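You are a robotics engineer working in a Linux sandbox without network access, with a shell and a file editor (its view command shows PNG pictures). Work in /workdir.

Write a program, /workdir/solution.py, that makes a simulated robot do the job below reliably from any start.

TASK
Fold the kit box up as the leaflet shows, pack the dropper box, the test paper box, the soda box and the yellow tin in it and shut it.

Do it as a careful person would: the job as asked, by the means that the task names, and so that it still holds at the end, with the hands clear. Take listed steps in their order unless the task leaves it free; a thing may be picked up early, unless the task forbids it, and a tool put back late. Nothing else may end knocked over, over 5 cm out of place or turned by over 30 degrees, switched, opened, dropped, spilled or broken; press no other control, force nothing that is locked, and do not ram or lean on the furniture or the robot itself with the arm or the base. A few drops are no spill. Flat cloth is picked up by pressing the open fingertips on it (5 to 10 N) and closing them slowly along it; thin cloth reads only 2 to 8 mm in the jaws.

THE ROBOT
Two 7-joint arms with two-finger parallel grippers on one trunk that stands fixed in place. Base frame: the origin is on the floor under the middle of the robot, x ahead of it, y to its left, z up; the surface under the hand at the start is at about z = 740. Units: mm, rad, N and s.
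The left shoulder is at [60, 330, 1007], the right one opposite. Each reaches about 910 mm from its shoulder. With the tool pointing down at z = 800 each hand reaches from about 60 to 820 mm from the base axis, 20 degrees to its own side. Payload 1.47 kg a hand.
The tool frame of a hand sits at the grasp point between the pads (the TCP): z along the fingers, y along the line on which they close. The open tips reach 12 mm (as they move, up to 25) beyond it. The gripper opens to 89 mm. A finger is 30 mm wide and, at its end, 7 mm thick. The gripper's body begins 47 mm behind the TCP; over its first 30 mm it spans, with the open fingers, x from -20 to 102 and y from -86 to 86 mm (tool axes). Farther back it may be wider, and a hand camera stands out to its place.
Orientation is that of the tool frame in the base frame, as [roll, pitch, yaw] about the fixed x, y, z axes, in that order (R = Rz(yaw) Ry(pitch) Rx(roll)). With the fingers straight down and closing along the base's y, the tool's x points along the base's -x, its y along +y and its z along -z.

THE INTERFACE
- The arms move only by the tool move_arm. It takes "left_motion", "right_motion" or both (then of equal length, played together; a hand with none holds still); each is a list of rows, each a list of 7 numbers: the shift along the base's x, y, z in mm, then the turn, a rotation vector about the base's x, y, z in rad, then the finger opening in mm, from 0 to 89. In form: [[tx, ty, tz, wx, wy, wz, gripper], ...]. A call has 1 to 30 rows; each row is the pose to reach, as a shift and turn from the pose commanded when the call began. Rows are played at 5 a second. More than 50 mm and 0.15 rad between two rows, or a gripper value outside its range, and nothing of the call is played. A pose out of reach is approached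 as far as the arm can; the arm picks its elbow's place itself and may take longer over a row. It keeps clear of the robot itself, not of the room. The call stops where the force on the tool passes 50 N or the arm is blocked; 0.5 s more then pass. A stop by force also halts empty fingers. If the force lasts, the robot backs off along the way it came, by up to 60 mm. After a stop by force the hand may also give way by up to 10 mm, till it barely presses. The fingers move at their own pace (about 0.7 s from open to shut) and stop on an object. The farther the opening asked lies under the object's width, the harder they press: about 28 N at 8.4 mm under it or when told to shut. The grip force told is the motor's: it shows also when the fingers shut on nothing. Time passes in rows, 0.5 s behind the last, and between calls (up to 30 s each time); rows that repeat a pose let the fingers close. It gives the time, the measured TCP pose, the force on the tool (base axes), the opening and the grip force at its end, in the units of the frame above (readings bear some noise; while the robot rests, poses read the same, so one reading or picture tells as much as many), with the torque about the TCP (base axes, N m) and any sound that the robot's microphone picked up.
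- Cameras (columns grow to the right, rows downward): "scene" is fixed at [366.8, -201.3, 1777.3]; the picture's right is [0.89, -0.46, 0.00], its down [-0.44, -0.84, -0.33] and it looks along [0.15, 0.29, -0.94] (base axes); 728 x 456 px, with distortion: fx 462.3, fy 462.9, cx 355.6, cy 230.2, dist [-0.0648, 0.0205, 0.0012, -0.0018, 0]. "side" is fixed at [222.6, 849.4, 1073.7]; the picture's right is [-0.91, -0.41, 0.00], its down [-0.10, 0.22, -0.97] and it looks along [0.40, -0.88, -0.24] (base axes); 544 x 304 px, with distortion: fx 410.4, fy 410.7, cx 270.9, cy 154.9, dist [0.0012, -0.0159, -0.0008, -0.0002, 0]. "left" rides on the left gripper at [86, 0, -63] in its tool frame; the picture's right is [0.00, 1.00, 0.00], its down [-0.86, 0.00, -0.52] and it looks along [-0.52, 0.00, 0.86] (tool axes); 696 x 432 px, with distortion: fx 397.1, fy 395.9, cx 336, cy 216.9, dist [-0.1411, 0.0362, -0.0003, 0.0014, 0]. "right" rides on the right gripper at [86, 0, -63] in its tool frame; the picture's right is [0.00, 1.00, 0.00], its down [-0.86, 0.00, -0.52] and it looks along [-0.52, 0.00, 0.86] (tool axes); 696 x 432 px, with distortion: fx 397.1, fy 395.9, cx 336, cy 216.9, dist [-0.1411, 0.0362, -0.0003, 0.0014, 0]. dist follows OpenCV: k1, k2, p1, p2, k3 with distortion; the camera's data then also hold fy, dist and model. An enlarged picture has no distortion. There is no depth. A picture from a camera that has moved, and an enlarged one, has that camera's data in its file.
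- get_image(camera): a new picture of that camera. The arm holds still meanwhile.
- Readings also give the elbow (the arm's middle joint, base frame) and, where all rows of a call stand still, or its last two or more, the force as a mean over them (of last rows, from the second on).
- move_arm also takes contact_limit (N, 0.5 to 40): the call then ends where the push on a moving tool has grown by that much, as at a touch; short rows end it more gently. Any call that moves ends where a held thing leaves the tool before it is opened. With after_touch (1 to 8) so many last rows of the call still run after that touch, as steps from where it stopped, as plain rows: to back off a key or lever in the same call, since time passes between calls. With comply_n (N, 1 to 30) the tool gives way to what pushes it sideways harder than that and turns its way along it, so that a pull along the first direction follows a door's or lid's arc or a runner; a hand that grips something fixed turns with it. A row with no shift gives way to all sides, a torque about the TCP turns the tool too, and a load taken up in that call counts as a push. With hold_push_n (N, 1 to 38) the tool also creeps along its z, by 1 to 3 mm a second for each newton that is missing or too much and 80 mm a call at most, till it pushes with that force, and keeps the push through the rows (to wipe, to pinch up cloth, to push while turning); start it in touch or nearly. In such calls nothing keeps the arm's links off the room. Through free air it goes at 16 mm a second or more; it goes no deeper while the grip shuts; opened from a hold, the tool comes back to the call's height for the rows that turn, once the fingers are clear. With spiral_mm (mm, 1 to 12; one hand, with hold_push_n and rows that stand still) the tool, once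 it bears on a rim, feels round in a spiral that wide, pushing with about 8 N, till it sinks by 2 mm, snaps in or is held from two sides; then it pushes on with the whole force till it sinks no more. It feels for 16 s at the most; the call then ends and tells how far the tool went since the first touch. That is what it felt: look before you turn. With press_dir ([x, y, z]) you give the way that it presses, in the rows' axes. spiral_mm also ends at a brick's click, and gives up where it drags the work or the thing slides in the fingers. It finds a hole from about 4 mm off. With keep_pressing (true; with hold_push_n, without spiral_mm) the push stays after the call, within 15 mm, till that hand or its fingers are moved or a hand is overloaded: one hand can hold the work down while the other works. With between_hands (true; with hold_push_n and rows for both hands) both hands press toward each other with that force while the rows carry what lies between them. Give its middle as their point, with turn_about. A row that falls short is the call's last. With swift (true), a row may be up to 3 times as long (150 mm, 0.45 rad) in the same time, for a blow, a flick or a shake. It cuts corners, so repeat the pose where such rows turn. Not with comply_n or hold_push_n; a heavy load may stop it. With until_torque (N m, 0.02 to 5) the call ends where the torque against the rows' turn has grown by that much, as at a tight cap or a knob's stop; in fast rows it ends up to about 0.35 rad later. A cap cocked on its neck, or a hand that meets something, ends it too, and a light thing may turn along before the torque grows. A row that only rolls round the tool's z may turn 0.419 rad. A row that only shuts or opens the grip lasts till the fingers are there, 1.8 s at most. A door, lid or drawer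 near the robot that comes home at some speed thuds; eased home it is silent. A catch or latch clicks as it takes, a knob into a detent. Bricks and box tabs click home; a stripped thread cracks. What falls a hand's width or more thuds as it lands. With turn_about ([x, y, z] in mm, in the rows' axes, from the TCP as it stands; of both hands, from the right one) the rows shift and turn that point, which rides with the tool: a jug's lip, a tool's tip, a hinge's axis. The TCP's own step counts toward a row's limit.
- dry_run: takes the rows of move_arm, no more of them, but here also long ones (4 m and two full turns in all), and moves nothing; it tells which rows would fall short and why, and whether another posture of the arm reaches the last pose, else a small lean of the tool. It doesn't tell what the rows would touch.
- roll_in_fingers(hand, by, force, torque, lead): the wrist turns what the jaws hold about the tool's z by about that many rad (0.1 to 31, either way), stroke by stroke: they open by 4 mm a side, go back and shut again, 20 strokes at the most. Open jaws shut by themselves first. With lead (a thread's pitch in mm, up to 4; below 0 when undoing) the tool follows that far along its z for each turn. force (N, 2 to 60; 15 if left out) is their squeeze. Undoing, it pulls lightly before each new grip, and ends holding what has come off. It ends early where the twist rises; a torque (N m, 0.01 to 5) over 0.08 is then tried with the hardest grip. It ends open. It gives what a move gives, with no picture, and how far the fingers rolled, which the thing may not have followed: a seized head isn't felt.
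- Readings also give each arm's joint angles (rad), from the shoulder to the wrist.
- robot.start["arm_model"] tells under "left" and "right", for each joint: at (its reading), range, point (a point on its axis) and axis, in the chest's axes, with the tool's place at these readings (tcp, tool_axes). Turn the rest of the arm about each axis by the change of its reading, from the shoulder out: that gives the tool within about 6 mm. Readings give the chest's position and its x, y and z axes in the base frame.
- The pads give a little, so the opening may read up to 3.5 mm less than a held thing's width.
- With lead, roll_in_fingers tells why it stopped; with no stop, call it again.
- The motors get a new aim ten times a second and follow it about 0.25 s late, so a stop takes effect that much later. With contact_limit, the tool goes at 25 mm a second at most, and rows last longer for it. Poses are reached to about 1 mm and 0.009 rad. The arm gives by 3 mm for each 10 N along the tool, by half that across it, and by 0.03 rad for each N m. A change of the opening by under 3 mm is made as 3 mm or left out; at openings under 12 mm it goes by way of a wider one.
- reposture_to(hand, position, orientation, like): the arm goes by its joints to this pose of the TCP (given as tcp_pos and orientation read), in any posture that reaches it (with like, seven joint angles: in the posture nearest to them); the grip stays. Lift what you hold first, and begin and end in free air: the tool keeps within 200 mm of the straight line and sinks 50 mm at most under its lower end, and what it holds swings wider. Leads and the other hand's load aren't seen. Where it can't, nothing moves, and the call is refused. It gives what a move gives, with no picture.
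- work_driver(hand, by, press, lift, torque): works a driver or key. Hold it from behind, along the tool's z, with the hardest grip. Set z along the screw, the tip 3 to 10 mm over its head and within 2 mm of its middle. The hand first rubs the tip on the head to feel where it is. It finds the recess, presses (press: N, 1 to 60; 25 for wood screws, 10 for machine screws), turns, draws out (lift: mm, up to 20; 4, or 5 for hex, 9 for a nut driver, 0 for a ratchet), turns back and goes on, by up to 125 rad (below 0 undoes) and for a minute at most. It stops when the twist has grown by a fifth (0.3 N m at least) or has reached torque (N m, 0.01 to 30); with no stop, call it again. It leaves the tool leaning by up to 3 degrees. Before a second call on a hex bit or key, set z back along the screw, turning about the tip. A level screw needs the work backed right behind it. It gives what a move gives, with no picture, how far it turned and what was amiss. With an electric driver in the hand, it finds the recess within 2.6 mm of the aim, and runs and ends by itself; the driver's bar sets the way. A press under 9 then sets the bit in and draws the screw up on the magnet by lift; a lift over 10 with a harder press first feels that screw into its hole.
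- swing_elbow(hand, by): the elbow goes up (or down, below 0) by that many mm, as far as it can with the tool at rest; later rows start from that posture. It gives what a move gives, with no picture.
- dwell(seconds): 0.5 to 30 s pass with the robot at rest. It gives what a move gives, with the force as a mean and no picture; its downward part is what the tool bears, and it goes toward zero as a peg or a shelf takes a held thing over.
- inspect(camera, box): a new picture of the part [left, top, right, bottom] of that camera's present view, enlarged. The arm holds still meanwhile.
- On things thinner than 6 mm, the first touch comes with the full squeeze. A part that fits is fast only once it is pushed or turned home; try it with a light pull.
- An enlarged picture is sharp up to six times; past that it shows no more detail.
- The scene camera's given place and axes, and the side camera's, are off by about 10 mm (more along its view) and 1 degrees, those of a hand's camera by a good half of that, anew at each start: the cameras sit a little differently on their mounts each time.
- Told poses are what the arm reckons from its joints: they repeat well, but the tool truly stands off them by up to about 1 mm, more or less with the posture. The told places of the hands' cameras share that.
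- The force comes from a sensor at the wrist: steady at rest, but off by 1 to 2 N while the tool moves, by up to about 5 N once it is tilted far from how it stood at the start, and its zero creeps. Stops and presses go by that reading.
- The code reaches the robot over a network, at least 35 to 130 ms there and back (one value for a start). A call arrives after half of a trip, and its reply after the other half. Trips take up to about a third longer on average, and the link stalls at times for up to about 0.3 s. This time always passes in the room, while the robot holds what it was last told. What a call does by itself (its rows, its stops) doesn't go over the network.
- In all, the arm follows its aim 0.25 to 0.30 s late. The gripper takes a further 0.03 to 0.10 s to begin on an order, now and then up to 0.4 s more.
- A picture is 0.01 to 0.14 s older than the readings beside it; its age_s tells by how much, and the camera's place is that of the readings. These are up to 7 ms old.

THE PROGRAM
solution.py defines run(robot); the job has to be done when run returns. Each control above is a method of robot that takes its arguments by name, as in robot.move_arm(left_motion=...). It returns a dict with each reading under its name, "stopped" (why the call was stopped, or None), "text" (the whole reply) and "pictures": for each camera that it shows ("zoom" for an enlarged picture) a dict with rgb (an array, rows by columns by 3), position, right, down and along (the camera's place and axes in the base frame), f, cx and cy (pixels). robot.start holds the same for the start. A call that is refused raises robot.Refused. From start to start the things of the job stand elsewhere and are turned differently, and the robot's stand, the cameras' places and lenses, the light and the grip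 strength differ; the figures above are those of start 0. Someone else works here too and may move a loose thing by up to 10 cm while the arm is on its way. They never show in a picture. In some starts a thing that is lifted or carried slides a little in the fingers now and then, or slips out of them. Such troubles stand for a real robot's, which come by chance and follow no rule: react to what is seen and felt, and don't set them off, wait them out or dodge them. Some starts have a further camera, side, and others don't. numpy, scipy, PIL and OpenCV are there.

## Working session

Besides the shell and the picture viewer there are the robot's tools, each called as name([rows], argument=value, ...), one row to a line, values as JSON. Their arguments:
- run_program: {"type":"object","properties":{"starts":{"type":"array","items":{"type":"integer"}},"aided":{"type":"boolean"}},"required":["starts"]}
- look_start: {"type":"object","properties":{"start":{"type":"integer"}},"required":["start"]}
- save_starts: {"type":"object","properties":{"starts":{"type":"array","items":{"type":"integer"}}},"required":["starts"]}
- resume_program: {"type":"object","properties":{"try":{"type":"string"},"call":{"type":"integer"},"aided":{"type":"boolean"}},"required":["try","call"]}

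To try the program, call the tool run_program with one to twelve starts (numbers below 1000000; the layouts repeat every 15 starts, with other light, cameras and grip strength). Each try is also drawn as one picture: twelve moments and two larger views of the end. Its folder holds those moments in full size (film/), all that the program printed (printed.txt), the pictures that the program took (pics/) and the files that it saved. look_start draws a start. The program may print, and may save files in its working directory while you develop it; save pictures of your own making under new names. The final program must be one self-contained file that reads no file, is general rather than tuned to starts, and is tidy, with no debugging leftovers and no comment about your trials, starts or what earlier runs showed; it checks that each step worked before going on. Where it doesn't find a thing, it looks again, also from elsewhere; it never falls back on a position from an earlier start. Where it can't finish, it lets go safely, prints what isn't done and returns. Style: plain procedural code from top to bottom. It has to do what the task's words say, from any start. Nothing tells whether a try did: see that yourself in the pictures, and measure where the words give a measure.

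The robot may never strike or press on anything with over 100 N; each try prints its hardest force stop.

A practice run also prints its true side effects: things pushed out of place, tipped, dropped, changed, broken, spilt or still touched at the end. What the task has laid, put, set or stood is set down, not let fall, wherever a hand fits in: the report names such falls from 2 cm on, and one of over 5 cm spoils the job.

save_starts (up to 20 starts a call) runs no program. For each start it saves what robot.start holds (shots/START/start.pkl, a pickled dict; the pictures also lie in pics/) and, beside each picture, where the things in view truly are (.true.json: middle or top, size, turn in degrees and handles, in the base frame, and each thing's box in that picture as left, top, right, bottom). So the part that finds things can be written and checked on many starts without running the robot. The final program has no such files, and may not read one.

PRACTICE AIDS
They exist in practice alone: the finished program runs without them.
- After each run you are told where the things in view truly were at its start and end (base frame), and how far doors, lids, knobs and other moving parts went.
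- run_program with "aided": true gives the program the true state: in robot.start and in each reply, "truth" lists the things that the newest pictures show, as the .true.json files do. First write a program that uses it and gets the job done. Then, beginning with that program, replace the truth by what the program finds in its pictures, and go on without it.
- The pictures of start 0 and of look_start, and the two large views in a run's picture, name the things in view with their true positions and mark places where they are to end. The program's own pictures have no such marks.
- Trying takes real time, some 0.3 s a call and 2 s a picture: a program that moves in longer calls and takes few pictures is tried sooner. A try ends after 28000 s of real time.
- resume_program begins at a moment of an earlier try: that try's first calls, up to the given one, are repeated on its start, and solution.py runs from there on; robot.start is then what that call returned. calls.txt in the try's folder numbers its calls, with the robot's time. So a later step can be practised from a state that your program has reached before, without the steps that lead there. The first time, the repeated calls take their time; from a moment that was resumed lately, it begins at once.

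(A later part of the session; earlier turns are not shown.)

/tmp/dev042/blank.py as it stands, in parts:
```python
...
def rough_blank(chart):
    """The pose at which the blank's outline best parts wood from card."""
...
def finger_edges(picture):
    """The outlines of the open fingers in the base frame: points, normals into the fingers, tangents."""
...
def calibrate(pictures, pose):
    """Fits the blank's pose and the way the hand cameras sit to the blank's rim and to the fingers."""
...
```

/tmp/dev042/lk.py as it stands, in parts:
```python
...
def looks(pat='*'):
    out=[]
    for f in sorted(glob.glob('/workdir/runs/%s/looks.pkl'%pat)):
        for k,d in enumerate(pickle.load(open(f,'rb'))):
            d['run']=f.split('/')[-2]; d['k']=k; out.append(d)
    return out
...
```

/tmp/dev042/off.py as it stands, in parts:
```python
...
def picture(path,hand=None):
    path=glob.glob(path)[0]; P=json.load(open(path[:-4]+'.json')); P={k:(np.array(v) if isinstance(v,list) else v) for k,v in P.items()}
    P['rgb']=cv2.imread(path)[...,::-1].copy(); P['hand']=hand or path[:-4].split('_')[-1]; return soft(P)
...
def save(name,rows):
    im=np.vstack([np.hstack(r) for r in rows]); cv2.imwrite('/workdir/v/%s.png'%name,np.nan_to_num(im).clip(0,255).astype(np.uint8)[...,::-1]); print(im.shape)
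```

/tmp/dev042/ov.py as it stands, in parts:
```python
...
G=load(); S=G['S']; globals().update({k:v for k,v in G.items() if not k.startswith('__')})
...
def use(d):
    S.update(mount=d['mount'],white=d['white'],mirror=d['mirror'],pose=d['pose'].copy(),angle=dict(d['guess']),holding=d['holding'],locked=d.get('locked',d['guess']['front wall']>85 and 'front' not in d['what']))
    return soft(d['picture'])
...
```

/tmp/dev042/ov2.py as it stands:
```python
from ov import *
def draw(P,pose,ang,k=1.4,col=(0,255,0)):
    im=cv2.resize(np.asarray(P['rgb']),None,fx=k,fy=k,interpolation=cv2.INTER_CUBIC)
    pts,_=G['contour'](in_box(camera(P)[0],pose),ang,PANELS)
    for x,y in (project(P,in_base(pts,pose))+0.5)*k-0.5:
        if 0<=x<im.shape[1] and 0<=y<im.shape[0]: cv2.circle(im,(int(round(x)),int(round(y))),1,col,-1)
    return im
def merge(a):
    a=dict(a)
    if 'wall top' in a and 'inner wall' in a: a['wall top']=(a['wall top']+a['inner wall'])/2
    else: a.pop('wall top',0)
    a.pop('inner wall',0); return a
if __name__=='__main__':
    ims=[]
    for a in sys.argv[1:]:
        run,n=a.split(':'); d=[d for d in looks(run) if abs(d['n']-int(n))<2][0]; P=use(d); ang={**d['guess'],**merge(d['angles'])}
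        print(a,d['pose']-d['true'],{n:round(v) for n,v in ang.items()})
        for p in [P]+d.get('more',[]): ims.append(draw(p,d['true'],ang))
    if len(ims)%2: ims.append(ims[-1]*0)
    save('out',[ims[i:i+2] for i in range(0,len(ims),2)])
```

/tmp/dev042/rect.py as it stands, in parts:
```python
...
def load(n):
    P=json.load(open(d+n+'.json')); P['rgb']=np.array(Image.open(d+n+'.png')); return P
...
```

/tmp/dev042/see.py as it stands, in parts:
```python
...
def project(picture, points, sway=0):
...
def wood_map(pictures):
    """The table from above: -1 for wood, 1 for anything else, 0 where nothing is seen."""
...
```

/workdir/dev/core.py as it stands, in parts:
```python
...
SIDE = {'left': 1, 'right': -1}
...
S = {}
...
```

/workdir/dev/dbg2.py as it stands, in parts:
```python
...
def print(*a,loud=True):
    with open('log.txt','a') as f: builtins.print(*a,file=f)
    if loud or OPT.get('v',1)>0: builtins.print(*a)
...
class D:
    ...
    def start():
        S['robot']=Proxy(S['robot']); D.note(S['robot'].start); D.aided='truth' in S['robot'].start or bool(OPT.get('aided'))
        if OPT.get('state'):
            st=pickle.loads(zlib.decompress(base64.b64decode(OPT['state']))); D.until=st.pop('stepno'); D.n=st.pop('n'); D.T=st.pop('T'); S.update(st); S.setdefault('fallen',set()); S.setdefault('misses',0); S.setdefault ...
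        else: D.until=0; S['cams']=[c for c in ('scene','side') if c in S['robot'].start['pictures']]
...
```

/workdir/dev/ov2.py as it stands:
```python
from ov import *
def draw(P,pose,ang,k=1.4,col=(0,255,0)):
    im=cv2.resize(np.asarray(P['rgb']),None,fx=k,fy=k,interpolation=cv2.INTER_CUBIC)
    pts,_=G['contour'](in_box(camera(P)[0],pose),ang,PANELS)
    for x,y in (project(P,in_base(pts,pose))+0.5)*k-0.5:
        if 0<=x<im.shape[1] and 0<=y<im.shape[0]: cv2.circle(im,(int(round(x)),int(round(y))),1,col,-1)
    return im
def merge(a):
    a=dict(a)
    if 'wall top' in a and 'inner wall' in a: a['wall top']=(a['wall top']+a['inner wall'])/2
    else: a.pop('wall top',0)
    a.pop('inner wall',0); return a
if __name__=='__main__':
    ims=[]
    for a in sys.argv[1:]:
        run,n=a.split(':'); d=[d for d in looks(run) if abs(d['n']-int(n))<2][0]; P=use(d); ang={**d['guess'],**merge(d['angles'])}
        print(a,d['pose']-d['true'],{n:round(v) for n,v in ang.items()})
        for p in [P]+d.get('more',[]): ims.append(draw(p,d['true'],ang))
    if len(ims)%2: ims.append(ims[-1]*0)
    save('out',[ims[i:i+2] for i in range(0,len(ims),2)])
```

```bash
cd /workdir/runs; for d in 042_* 043_*; do echo -n "$d: "; sed -n '/== 10 /,/== 11 /p' $d/log.txt | grep -E "seat|click|hold front|wiggle l|wiggle r" | cut -c1-60 | tr -s ' ' | tr '\n' '|'; echo; done; for d in 043_*; do echo -n "$d: "; grep -o " sc[0-9]* " $d/log.txt | tr -d 'sc \n' | wc -c >/dev/null; grep -o " sc[0-9]* " $d/log.txt | tr -d 'sc ' | sort -n | head -6 | tr '\n' ' '; echo; done
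```

```text
042_start0:  seat l[ 0.6 -83.5 17.6] F[-3.2 -3.8 15.5] w9.3| #264 heard: click, click| hold front wall l[ 0.8 -75.8 50.9] F[-7.8 -0.6 21.9] w0|
042_start10: 
042_start11:  seat l[ 0.7 -84.3 16.7] F[-6.6 -5.6 10.4] w9.2| #282 heard: click, click| hold front wall l[ 2.4 -75.2 51. ] F[-3.6 0.9 19.3] w0|
042_start14:  wiggle l[ 0.5 -82.9 14.4] F[-1.8 -0.8 -0.7] w11.5| seat l[ 0.7 -83.8 13.9] F[-4.6 -4.3 6. ] w9.2| #287 heard: click, click| hold front wall l[ 2.2 -74.9 50.8] F[-4.4 0.8 18.4] w0|
042_start16:  wiggle r[ -0.4 -83.4 16.9] F[-2.1 -2.2 -3.1] w11.5| seat r[ -0.3 -84.7 16.5] F[-5.5 -5.3 10.6] w9.5| #258 heard: click, click| hold front wall r[ 0.2 -75.2 52.2] F[-6.4 0.4 20.6] w0|
042_start17:  wiggle l[ -0.8 -83.4 16.6] F[ 1.3 -0.2 -5.9] w11.5| seat l[ -0.7 -84.4 16.2] F[-7.1 -6. 8.9] w9.2| #270 heard: click, click| hold front wall l[ -0.4 -75.6 50.8] F[-5.6 -0.2 21.4] w0|
042_start22:  seat l[ 0.6 -81.5 17.9] F[-3.7 -0.6 13.5] w10.3| seat l[ 0.1 -81.6 18.4] F[-5.1 -2.7 16.8] w9.6| #336 heard: click, click| hold front wall l[ 1. -74.5 51.5] F[-3. -0.7 20.9] w0|
042_start27:  seat r[ 0.6 -83.3 18.3] F[-4.1 -4.1 15.2] w9.3| #281 heard: click, click| hold front wall r[ 1.4 -75. 51. ] F[-5.2 -0.2 21.3] w0|
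042_start3:  seat r[ 0.7 -84.8 16.1] F[-4.3 -5.8 7.8] w9.3| #265 heard: click, click| hold front wall r[ 1.7 -75.7 50.9] F[-3.7 0.5 19.7] w0|
042_start5:  wiggle l[ -0.6 -82.2 16. ] F[-1.3 -0.3 -4.1] w11.2| seat l[ -0.2 -83.3 15.8] F[-4.5 -3. 7. ] w9.2| #249 heard: click, click| hold front wall l[ -0.1 -75.2 51.7] F[-6.9 -2.1 20.4] w0|
042_start6:  seat l[ -0.5 -81.3 16.4] F[-5.9 2.2 15.3] w10.4| hold front wall l[ 0.8 -76.8 52.2] F[-6.9 -0.8 21.4] w0| seat l[ 1.5 -85.8 19.5] F[-3.9 -9.1 14.8] w9.6| #362 heard: click, click| hold front wall l[ 0.4 -76.5 52.4] F[-7.7 -0.7 21.2] w0|
042_start8:  seat l[ -0.2 -83.8 17.8] F[-3.9 -6.5 13.1] w9.2| #265 heard: click, click| hold front wall l[ 0.8 -75.3 51. ] F[-6.6 0.1 22.1] w0|
043_start30:  seat l[ -0.8 -81.9 17.9] F[-5.8 -0.6 14.7] w9.2| #277 heard: click, click| hold front wall l[ -0.8 -76.8 52.1] F[ 3.9 1.9 20.9] w0|
043_start31:  wiggle r[ 0.1 -81.6 14.3] F[ 1.6 3.1 -6.3] w11.3| seat r[ 0.1 -82.7 14. ] F[-5.1 -0.1 8.3] w9.3| #262 heard: click, click| hold front wall r[ 0.4 -78. 51.9] F[ 4.6 2. 20.8] w0|
043_start32:  seat l[ 0.4 -82.2 18.1] F[-4.6 -1.7 15.3] w9.2| #250 heard: click, click| hold front wall l[ -0.2 -77.7 52.1] F[ 1.3 2.6 21.1] w0|
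043_start34:  seat l[ -0.1 -81.7 17.1] F[-8.2 -0.4 14.1] w9.6| #269 heard: click, click| hold front wall l[ -0.2 -77.9 50.4] F[ 0.4 1.1 21.2] w0|
043_start35:  seat l[ -1.1 -80.1 16.6] F[-4.6 4.5 10.8] w9.6| #254 heard: click, click| hold front wall l[ 0.6 -78.1 52.2] F[ 2.9 1.5 20.6] w0|
043_start36:  seat l[ 0.2 -81.8 16.5] F[-4.2 0.1 15.5] w9.2| #285 heard: click, click| hold front wall l[ 0.6 -76.4 51.9] F[ 4.3 3.6 20.7] w0|
043_start37:  seat l[ -0.4 -81.1 18.5] F[-5.2 -1.7 17.4] w10.4| hold front wall l[ -0.6 -77.4 52.3] F[ 3.9 1.8 21.4] w0| seat l[ -1.7 -77.4 16. ] F[-7.3 8.6 9.9] w9.2| #369 heard: click, click| hold front wall l[ -0.3 -78.2 52.7] F[ 3.4 2.4 20.5] w0|
043_start39:  seat r[ -0.5 -81.4 17. ] F[-3.6 1.6 10.1] w9.2| #282 heard: click, click| hold front wall r[ 0.3 -78.9 50.2] F[ 0.6 0.6 21.9] w0|
043_start40:  seat l[ 0.7 -80.7 16.7] F[-2.7 0.9 12.1] w10.4| #271 heard: click, click| hold front wall l[ 1. -77.7 52.7] F[ 3.3 0.7 20.9] w0|
043_start41:  seat l[ -0.1 -84.2 17.3] F[-6.8 -5.4 10.7] w9.2| #304 heard: click, click| hold front wall l[ -0.5 -76.9 50.7] F[ 0.2 3.3 20.9] w0|
043_start43:  seat l[ 0.1 -80.5 18.1] F[-7.3 2. 15.7] w10.5| #255 heard: click, click| hold front wall l[ -0. -77.6 52.1] F[ 3.4 5. 20. ] w0|
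043_start44:  seat l[ 0.4 -83.5 16.8] F[-5. -2.5 17.1] w9.2| #310 heard: click, click| hold front wall l[ 0.6 -77.6 52. ] F[ 2.3 3.2 21. ] w0|
043_start30: 343 400 400 420 437 450 
043_start31: 280 320 410 428 449 462 
043_start32: 289 346 362 393 419 419 
043_start34: 345 416 427 430 441 446 
043_start35: 252 256 276 279 296 305 
043_start36: 314 407 417 447 454 466 
043_start37: 296 373 382 384 385 387 
043_start39: 348 398 411 436 448 455 
043_start40: 330 349 366 371 371 375 
043_start41: 380 395 404 419 420 453 
043_start43: 361 372 387 394 395 398 
043_start44: 287 306 347 360 385 388 
```

```bash
cd /workdir/dev; python3 ov2.py 043_start35:36 043_start35:194 043_start40:160 043_start37:327
```

```text
043_start35:36 [ 0.5  0.5 -0.2] {'floor': 0, 'front wall': 0, 'wall top': 0, 'inner wall': 0, 'back wall': 0, 'lid': 0, 'flap': 0, ('side', 1): 0, ('front ear', 1): 0, ('back ear', 1): 0, ('wing', 1): 0, ('side', -1): 0, ('front ear', -1): 0, ('back ear', -1): 0, ('wing', -1): 0}
043_start35:194 [-0.7  4.5 -0.3] {'floor': 0, 'front wall': 41, 'wall top': 19, 'inner wall': 0, 'back wall': 0, 'lid': 0, 'flap': 0, ('side', 1): 76, ('front ear', 1): 86, ('back ear', 1): 87, ('wing', 1): 0, ('side', -1): 78, ('front ear', -1): 84, ('back ear', -1): 87, ('wing', -1): 0}
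043_start40:160 [ 0.4  0.9 -0.1] {'floor': 0, 'front wall': 0, 'wall top': 0, 'inner wall': 0, 'back wall': 0, 'lid': 0, 'flap': 0, ('side', 1): 76, ('front ear', 1): -1, ('back ear', 1): 87, ('wing', 1): 0, ('side', -1): 78, ('front ear', -1): 86, ('back ear', -1): 86, ('wing', -1): 0}
043_start37:327 [ 3.1  6.  -0.1] {'floor': 0, 'front wall': 49, 'wall top': 57, 'inner wall': 0, 'back wall': 0, 'lid': 0, 'flap': 0, ('side', 1): 83, ('front ear', 1): 87, ('back ear', 1): 87, ('wing', 1): 0, ('side', -1): 90, ('front ear', -1): 87, ('back ear', -1): 88, ('wing', -1): 0}
(1210, 1948, 3)
```

View /workdir/v/out.png

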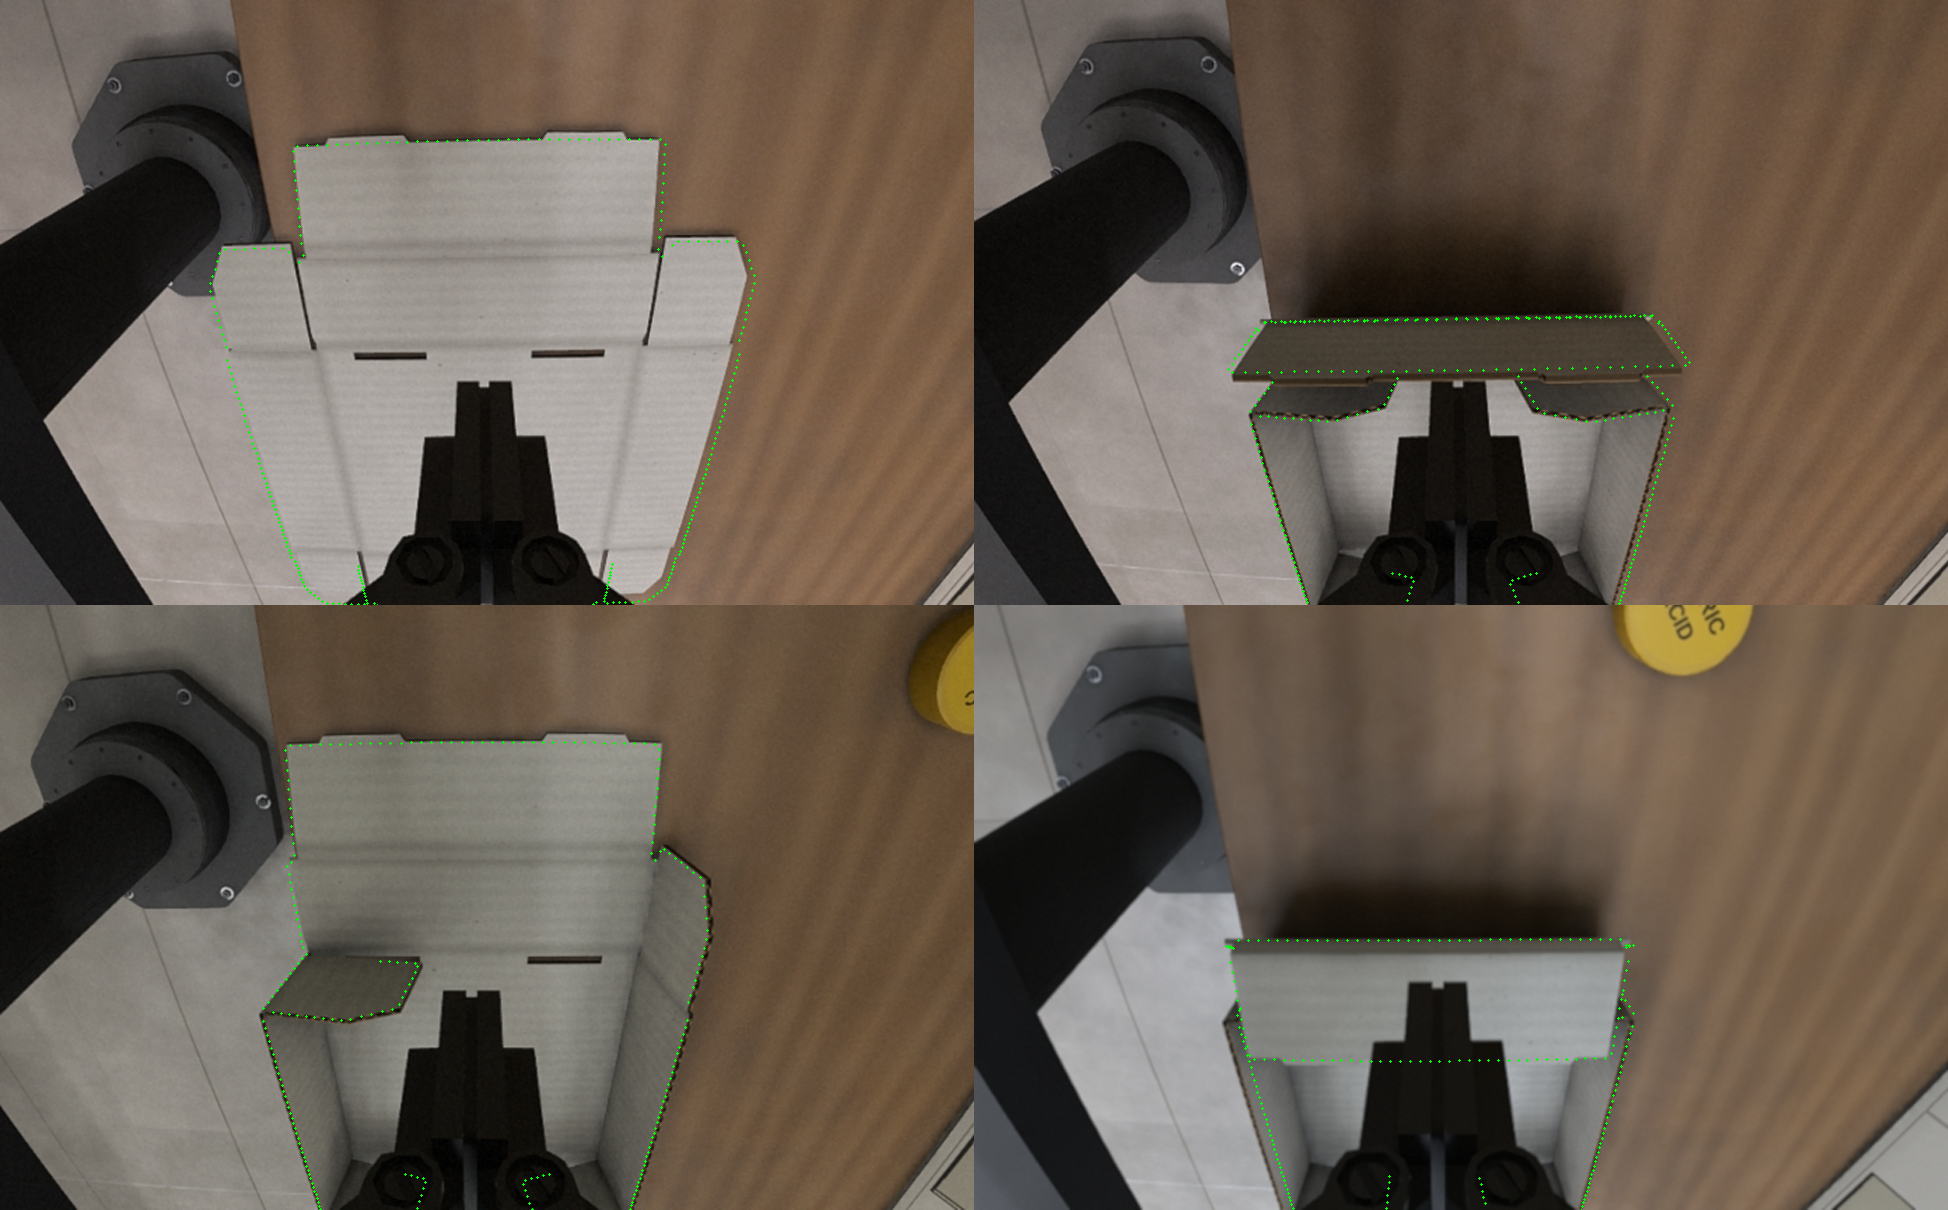

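```bash
cd /workdir/dev; sed -i 's/        P=P\[:8\]; x=m0.copy()/        P=P[:8]; x=m0.copy()\n        if not P: continue/' tm.py; timeout 550 python3 tm.py
```

```text
multiprocessing.pool.RemoteTraceback: 
"""
Traceback (most recent call last):
  File "/workdir/dev/tm.py", line 8, in one
    use(L[0]); m0=S['mount'][hand].copy(); P=[]
        ~^^^
IndexError: list index out of range
"""

The above exception was the direct cause of the following exception:

Traceback (most recent call last):
  File "/workdir/dev/tm.py", line 24, in <module>
    for r in Pool(2).map(one,[os.path.basename(p) for p in sorted(glob.glob('/workdir/runs/04[23]_*'))],1): print(r)
             ~~~~~~~~~~~^^^^^^^^^^^^^^^^^^^^^^^^^^^^^^^^^^^^^^^^^^^^^^^^^^^^^^^^^^^^^^^^^^^^^^^^^^^^^^^^^^
IndexError: list index out of range
```

```bash
cd /workdir/dev; sed -i "s/    for hand in ('left','right'):/    for hand in ('left','right')*bool(L):/" tm.py; timeout 550 python3 tm.py 2>&1 | tail -30
```

```text
042_start0  l [-0.1 -1.6  5.9  0.6 -0.1 -0.5] -> d [ 0.3 -0.1 -0.7  0.   0.2  0.1] n710 0.48   r [-3.   0.2  1.8  0.1  0.5 -0.3] -> d [-0.5 -0.6 -0.7  0.2 -0.1 -0.1] n802 0.41
042_start10  l [-3.4  6.7 -2.6  0.4 -0.1  0.2] -> d [ 0.6  1.9 -1.3  0.1  0.2 -0.1] n1247 0.38
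042_start11  
042_start14  l [ 4.3  0.4 -2.4  0.6 -0.2 -0.3] -> d [ 0.7 -0.2 -1.9  0.1  0.1  0. ] n724 0.49   r [-1.6 -1.5 -1.9 -0.2 -0.6 -0.3] -> d [-0.1 -1.5 -1.7  0.5 -0.1 -0.1] n810 0.29
042_start16  l [-2.8  3.6 -0.8 -0.3  0.  -0.6] -> d [ 0.4 -1.2 -1.4  0.4  0.1  0.1] n724 0.38   r [-2.8  3.1 -1.4  0.6  0.6  0.2] -> d [-1.  -0.3 -1.8  0.1 -0.1 -0. ] n963 0.32
042_start17  l [-3.6 -0.1 -0.2 -0.4  0.1  0.5] -> d [-0.1 -0.1 -2.2  0.  -0.1 -0.1] n817 0.47   r [ 4.3  1.1  4.5 -0.4 -0.   0.2] -> d [-0.1 -0.5 -0.6  0.4 -0.  -0.1] n794 0.33
042_start22  l [-2.5 -3.4 -8.6 -0.4  0.5  0.3] -> d [-0.1 -0.5 -1.4  0.   0.1  0. ] n714 0.43   r [-1.4  2.7  0.1 -0.1  0.1 -0.3] -> d [ 0.1  0.4 -0.9  0.3 -0.1  0.1] n791 0.31
042_start27  l [-1.1 -2.9 12.6 -0.5 -0.5  0.3] -> d [ 0.4 -0.4 -2.1  0.3  0.  -0. ] n716 0.35   r [0.  2.9 8.3 0.  0.1 0.2] -> d [ 0.2 -0.  -1.1  0.   0.   0.1] n980 0.34
042_start3  l [-7.  -6.   2.1 -0.1  0.2 -0.3] -> d [-0.4 -0.2 -1.3  0.4  0.1 -0. ] n723 0.35   r [-4.3 -1.3  9.6 -0.1 -0.4 -0.8] -> d [-0.9 -0.3 -1.4 -0.  -0.2 -0.1] n927 0.34
042_start5  l [ 1.   0.7 -1.6  0.5 -0.7  0.3] -> d [ 0.3 -0.  -1.8  0.1  0.1  0. ] n695 0.43   r [ 4.2 -6.1 10.4 -0.4 -0.7 -0.4] -> d [ 0.1 -1.  -0.6  0.2 -0.2 -0.1] n789 0.27
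042_start6  l [ 4.1 -3.8  7.7 -0.4 -0.4  0.6] -> d [ 1.3 -0.9 -1.8  0.3  0.2 -0. ] n774 0.47   r [-1.7  0.1  0.1  0.  -0.3 -0.3] -> d [ 0.1 -0.6 -1.1  0.3 -0.  -0. ] n800 0.47
042_start8  l [-1.9  1.8 -5.1 -0.1 -0.5 -0.2] -> d [ 0.8 -0.7 -2.   0.2  0.2  0.1] n713 0.51   r [-3.1  7.   3.8  0.4  0.8 -0.3] -> d [-0.4 -0.1 -1.2  0.2 -0.1  0. ] n770 0.38
043_start30  l [-1.4  1.7  6.7  0.3  0.2  0.7] -> d [ 0.2  0.5 -1.   0.1  0.1  0.1] n836 0.41   r [-0.8  1.9  0.7 -0.3 -0.3  0.2] -> d [ 0.6 -0.5 -1.2  0.1  0.  -0.1] n796 0.38
043_start31  l [ 4.9 -2.5 -0.7 -0.6 -0.5  0.2] -> d [ 0.2 -0.4 -1.3  0.4  0.1  0.1] n705 0.30   r [-4.  -3.7 -1.6  0.3 -0.7 -0.5] -> d [-0.5 -0.5 -1.7  0.2 -0.2  0.1] n1135 0.32
043_start32  l [-3.2 -3.8 -0.7  0.4 -0.  -0.2] -> d [ 0.4  0.3 -1.6  0.1  0.1  0.1] n819 0.43   r [ 2.7  3.8 -4.2 -0.5 -0.4 -0.5] -> d [ 0.8 -0.4 -0.7  0.3 -0.1 -0.1] n797 0.38
043_start34  l [ 2.1 -2.9  9.1 -0.   0.2  0.4] -> d [ 0.1 -0.3 -1.7  0.1  0.1  0.1] n776 0.42   r [-1.5  4.  10.2  0.1  0.4 -0.2] -> d [-0.6 -0.2 -1.3  0.5 -0.1  0.1] n779 0.31
043_start35  l [-0.9  0.7 -9.9 -0.7  0.9 -0.5] -> d [ 1.  -0.1 -6.1  0.5 -0.1  0.1] n804 0.31   r [-5.9 -4.5  4.3 -0.   0.1 -0.6] -> d [-0.7 -0.8 -1.3  0.3 -0.1  0.1] n801 0.30
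043_start36  l [-3.9 -0.1  2.4  0.3 -0.5  0.1] -> d [ 0.2  0.3 -1.7 -0.1  0.2  0.1] n834 0.40   r [ 3.3  3.7  2.1 -0.9  0.1  0.4] -> d [-0.7 -0.3 -1.5  0.4  0.  -0.1] n796 0.41
043_start37  l [-0.1  1.6 -1.2 -0.2 -0.8 -0.1] -> d [ 1.  -0.4 -2.2  0.2 -0.   0. ] n790 0.45   r [-1.3 -3.4 -5.1  0.1 -0.1 -0.1] -> d [ 0.6 -0.8 -0.8  0.4  0.1  0. ] n817 0.52
043_start39  l [-2.  -2.9  9.4 -0.2  0.  -0.3] -> d [ 0.7 -0.2 -1.2  0.2  0.  -0. ] n672 0.34   r [-6.2 -1.1  3.6 -0.2 -0.5  0.6] -> d [-1.   0.6 -1.4  0.2 -0.   0.1] n1138 0.31
043_start40  l [ 0.8 -0.3 -4.9 -0.3  0.5 -0. ] -> d [ 0.7  0.7 -0.7  0.   0.2  0.1] n911 0.37   r [-4.6 -1.4 -5.6  0.5  0.2  0.2] -> d [-0.  -1.1 -0.2  0.1 -0.2 -0. ] n802 0.38
043_start41  l [-1.8 -1.6  5.   0.3 -0.1  0.3] -> d [ 0.6 -0.3 -1.9  0.   0.1 -0. ] n942 0.38   r [ 1.2  4.6  7.3 -0.7  0.5 -0.3] -> d [-0.3 -0.5 -1.8  0.3 -0.1 -0.1] n787 0.35
043_start43  l [-3.1  2.3 10.1 -0.5 -0.7 -0.2] -> d [ 1.7 -0.1 -1.7  0.3  0.2  0.2] n799 0.46   r [-4.   3.2 11.7 -0.1  0.1 -0.2] -> d [ 0.6 -0.6 -0.7  0.3  0.1 -0.1] n780 0.41
043_start44  l [ 0.5  3.4  2.2  0.5 -0.7 -0.2] -> d [ 0.6 -0.3 -1.8  0.1  0.2 -0. ] n1022 0.37   r [ 3.5  0.   1.6 -0.5 -0.2  0.1] -> d [-0.2 -0.9 -0.9  0.3 -0.1 -0. ] n794 0.47
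```

```bash
cd /workdir/dev; ls ../runs/043_start35/pics | grep png | head -30 | tr '\n' ' '; cat > tc.py <<'E'
import os
os.environ['OMP_NUM_THREADS']=os.environ['OPENBLAS_NUM_THREADS']='1'
from ov2 import *
from multiprocessing import Pool
def survey_pictures(run):
    fs=sorted(glob.glob('/workdir/runs/%s/pics/*_left.png'%run)+glob.glob('/workdir/runs/%s/pics/*_right.png'%run)); out=[]
    for f in fs:
        P=picture(f); P['opening']=89
        if len(out)==6: break
        out.append(P)
    return out
if __name__=='__main__':
    run=sys.argv[1]; P=survey_pictures(run); print([p['position'].round() for p in P])
    d=looks(run)[0]; use(d); S['mount']={h:np.zeros(6) for h in SIDE}
    pose=rough_blank(wood_map(P[2:]))[1]
    s0=G['settle']
    def st(*a):
        x,m=s0(*a); print(x[:15],len(m),np.mean(abs(m)<1.2).round(2)); return x,m
    G['settle']=st
    print(calibrate(P,pose))
    p=P[2]; im=cv2.resize(p['rgb'],None,fx=2,fy=2,interpolation=cv2.INTER_CUBIC)
    for x,y in (project(p,finger_edges(p)[0])+0.5)*2-0.5: cv2.circle(im,(int(round(x)),int(round(y))),1,(0,255,0),-1)
    save('out',[[np.clip(im[500:]*1.5,0,255)]])
E
python3 tc.py 043_start35
```

```text
000_left.png 000_right.png 000_scene.png 000_side.png 004_left.png 005_right.png 008_left.png 009_right.png 012_left.png 013_right.png 027_left.png 028_right.png 042_left.png 043_right.png 046_left.png 047_scene.png 048_side.png 055_left.png 056_scene.png 057_side.png 059_left.png 060_scene.png 061_side.png 073_scene.png 074_side.png 083_left.png 084_scene.png 085_side.png 087_left.png 088_scene.png [array([ 504.,  312., 1051.]), array([ 350., -153., 1093.]), array([ 590.,  190., 1256.]), array([ 590., -190., 1260.]), array([ 570.,  298., 1116.]), array([ 570., -300., 1121.])]
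[628.8 113.2 182.9  -1.1  -0.8 -15.6  -0.3   0.9  -0.2  -5.9  -4.2   1.3  -0.   -0.   -0.4] 1789 0.91
[628.9 113.5 182.9  -2.4  -1.3 -15.7  -0.2   0.7  -0.3  -6.4  -4.5   1.6  -0.   -0.1  -0.4] 1897 0.98
[628.9 113.4 182.9  -2.4  -1.2 -15.8  -0.2   0.7  -0.4  -6.3  -4.6   1.6   0.   -0.   -0.4] 1920 0.98
[631.1 112.6 182.7  -1.3   0.4 -10.3  -0.6   0.7  -0.5  -5.9  -4.7   3.9   0.    0.1  -0.6] 2212 0.95
[631.  113.  182.7  -1.2   0.7 -10.3  -0.7   0.8  -0.5  -5.9  -4.6   4.   -0.    0.1  -0.6] 2071 0.97
[630.7 113.4 182.7  -0.9   0.7 -10.2  -0.7   0.9  -0.5  -5.9  -4.6   4.   -0.    0.1  -0.6] 1972 0.98
(np.float64(0.981237322515213), array([630.7, 113.4, 182.7]))
(364, 1392, 3)
```

View /workdir/v/out.png

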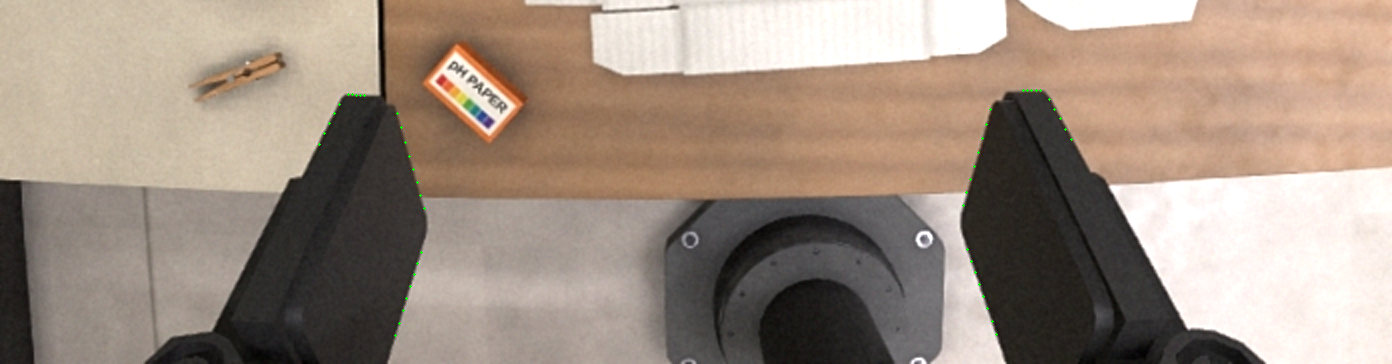

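```bash
cd /workdir/dev; cat ../runs/043_start35/pics/004_left.json | tr -d ' \n' | cut -c1-600; echo; python3 - <<'E'
from ov2 import *
for run in sorted(glob.glob('/workdir/runs/04[23]_*')):
    out=[]
    for h in('left','right'):
        for f in sorted(glob.glob(run+'/pics/*_%s.json'%h))[1:4]:
            j=json.load(open(f)); p=np.array(j['position'])
            if abs(p[2]-1260)<15: out+= [p-(590,190*SIDE[h],1260),np.array(j['along'])*100]; break
    print(run[-11:],*out)
E
```

```text
{"position":[590.0,189.8,1255.6],"right":[-0.0039,-1.0,0.0013],"down":[-1.0,0.0039,0.007],"along":[-0.007,-0.0013,-1.0],"f":397.1,"cx":336.0,"cy":216.9,"fy":395.9,"dist":[-0.1411,0.0362,-0.0003,0.0014,0],"model":"radial","age_s":0.024}

/042_start0 [-0.5  0.2  0. ] [   0.1    0.1 -100. ] [0.3 0.2 0.2] [  -0.5    0.1 -100. ]
042_start10 [ 2.3 -0.5 -0.4] [  -0.4    0.3 -100. ] [-0.2 -0.1  0.3] [  -0.2   -0.  -100. ]
042_start11 [ 0.6 -0.5 -0.1] [  -0.4    0.  -100. ] [ 0.1 -0.4 -0.1] [  -0.3    0.2 -100. ]
042_start14 [ 1.2 -0.6 -0.7] [  -0.9   -0.1 -100. ] [ 0.2 -0.3  0.1] [  -0.3    0.3 -100. ]
042_start16 [ 0.7 -0.3  0.2] [  -0.3    0.1 -100. ] [-0.6 -0.4 -0.1] [  -0.   -0. -100.]
042_start17 [ 0.1 -0.8 -0.4] [  -0.1   -0.1 -100. ] [-0.2 -1.1 -0.1] [  -0.4    0.2 -100. ]
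042_start22 [-1.2  0.3 -0.2] [  -0.3   -0.2 -100. ] [-0.6 -0.2  0.2] [  -0.     0.1 -100. ]
042_start27 [ 0.3  0.2 -0.3] [  -0.2   -0.2 -100. ] [ 0.  -0.9  0. ] [  -0.2    0.3 -100. ]
/042_start3 [ 0.2  0.2 -0.3] [  -0.3   -0.2 -100. ] [0.8 0.  0.1] [  -0.3   -0.1 -100. ]
/042_start5 [0.7 0.3 0.3] [  -0.4   -0.1 -100. ] [-0.1  0.3  0.5] [   0.1   -0.2 -100. ]
/042_start6 [ 1.3 -0.3 -0.8] [  -0.8    0.2 -100. ] [ 0.2 -0.1  0.2] [  -0.1    0.2 -100. ]
/042_start8 [ 0.  -0.2 -0.7] [  -0.6    0.  -100. ] [ 0.8 -0.2 -0.6] [  -0.8    0.1 -100. ]
043_start30 [ 0.6  0.  -0.9] [  -0.6    0.  -100. ] [-0.2 -0.6 -0.2] [  -0.2    0.5 -100. ]
043_start31 [ 0.1  0.5 -0.3] [  -0.2   -0.1 -100. ] [-0.3  0.3  0. ] [   0.1   -0.1 -100. ]
043_start32 [ 0.3  0.1 -0.7] [  -0.1    0.3 -100. ] [ 0.5 -1.   0.3] [  -0.5    0.6 -100. ]
043_start34 [ 0.5  0.2 -0.1] [   0.     0.1 -100. ] [0.  0.  0.2] [  -0.4   -0.  -100. ]
043_start35 [ 0.  -0.2 -4.4] [  -0.7   -0.1 -100. ] [ 0.  -0.2 -0.3] [  -0.7    0.  -100. ]
043_start36 [ 0.5 -0.5 -0.3] [  -0.2    0.3 -100. ] [ 0.3 -0.8  0.2] [  -0.2    0.2 -100. ]
043_start37 [ 0.9 -0.4 -0.5] [  -0.8    0.1 -100. ] [ 0.3 -0.3  0.4] [  -0.6    0.1 -100. ]
043_start39 [-1.   0.3 -0.6] [   0.1   -0.2 -100. ] [0.6 0.5 0.3] [  -0.5   -0.3 -100. ]
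043_start40 [ 0.2  1.1 -0.2] [  -0.1   -0.3 -100. ] [-0.1 -0.5  0. ] [  -0.4    0.5 -100. ]
043_start41 [-0.6 -1.1 -0.1] [  -0.1    0.2 -100. ] [-0.3 -0.1  0.3] [  -0.3    0.1 -100. ]
043_start43 [-0.4  0.1 -0.2] [  -0.4    0.  -100. ] [0.2 0.4 0.3] [  -0.6    0.  -100. ]
043_start44 [ 0.7 -0.3 -0.5] [  -0.4   -0.2 -100. ] [-0.4 -0.6  0.1] [  -0.3    0.3 -100. ]
```

```bash
cd /workdir/dev; python3 - <<'E'
from ov2 import *
np.set_printoptions(precision=2)
def show(name,r,J):
    out=[]
    for h in('left','right'):
        R=Rotation.from_euler('xyz',r[h+'_orientation']).as_matrix(); j=J(h)
        out+=[(np.array(j['position'])-r[h+'_tcp_pos'])@R, round(np.degrees(np.arctan2(*(np.array(j['along'])@R)[[0,2]])),2)]
    print(name,*out)
for run in sorted(glob.glob('/workdir/runs/04[23]_*')):
    r=pickle.load(open(run+'/state_1.pkl','rb'))['reply']
    try: show(run[-11:],r,lambda h:json.load(open(run+'/pics/000_%s.json'%h)))
    except Exception as e: print(run,e)
print(len(glob.glob('/workdir/shots/*/start.pkl')))
E
```

```text
/042_start0 [ 86.     0.04 -62.5 ] -31.2 [ 86.3   0.1 -63.3] -31.16
042_start10 [ 87.68   0.28 -61.88] -31.06 [ 86.07   0.09 -63.07] -31.08
042_start11 [ 86.    -0.44 -62.5 ] -31.13 [ 86.     0.06 -63.3 ] -31.13
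042_start14 [ 86.7   -0.32 -62.9 ] -31.15 [ 86.07  -0.16 -63.17] -31.14
042_start16 [ 86.3   -0.21 -62.8 ] -31.18 [ 86.3    0.01 -63.3 ] -31.16
042_start17 [ 85.93  -0.5  -62.73] -31.16 [ 86.2   -0.13 -62.9 ] -31.2
042_start22 [ 86.97   0.14 -62.47] -31.13 [ 86.47  -0.04 -63.27] -31.12
042_start27 [ 86.13  -0.04 -62.83] -31.1 [ 86.27  -0.2  -63.37] -31.13
/042_start3 [ 86.2   0.1 -62.6] -31.19 [ 86.1   -0.19 -63.  ] -31.18
/042_start5 [ 85.9    0.07 -63.  ] -31.18 [ 85.87   0.07 -63.17] -31.16
/042_start6 [ 85.83  -0.06 -62.53] -31.16 [ 86.2    0.03 -63.  ] -31.11
/042_start8 [ 86.28   0.18 -62.37] -31.13 [ 86.8  -0.2 -62.9] -31.18
043_start30 [ 86.2   0.4 -62.5] -31.16 [ 86.27   0.2  -62.87] -31.11
043_start31 [ 86.34   0.59 -62.79] -31.19 [ 86.1   0.1 -63.3] -31.16
043_start32 [ 86.1    0.58 -62.6 ] -31.17 [ 86.07   0.15 -63.07] -31.2
043_start34 [ 85.9    0.35 -62.9 ] -31.16 [ 86.1    0.09 -63.1 ] -31.12
043_start35 [ 84.4    0.23 -59.  ] -31.07 [ 86.4   0.3 -63.1] -31.04
043_start36 [ 85.8    0.09 -62.9 ] -31.16 [ 86.03  -0.09 -63.13] -31.23
043_start37 [ 85.83   0.52 -62.83] -31.0 [ 86.1    0.27 -63.1 ] -31.03
043_start39 [ 86.5    0.14 -62.8 ] -31.1 [ 85.9    0.36 -63.1 ] -31.12
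043_start40 [ 86.08   0.26 -62.67] -31.08 [ 86.07   0.01 -63.17] -31.1
043_start41 [ 86.4   -0.24 -63.  ] -31.14 [ 86.17  -0.13 -63.17] -31.1
043_start43 [ 86.53   0.33 -62.83] -31.15 [ 86.6   -0.21 -63.1 ] -31.14
043_start44 [ 86.    -0.46 -63.  ] -31.06 [ 86.27  -0.14 -63.47] -31.03
15
```

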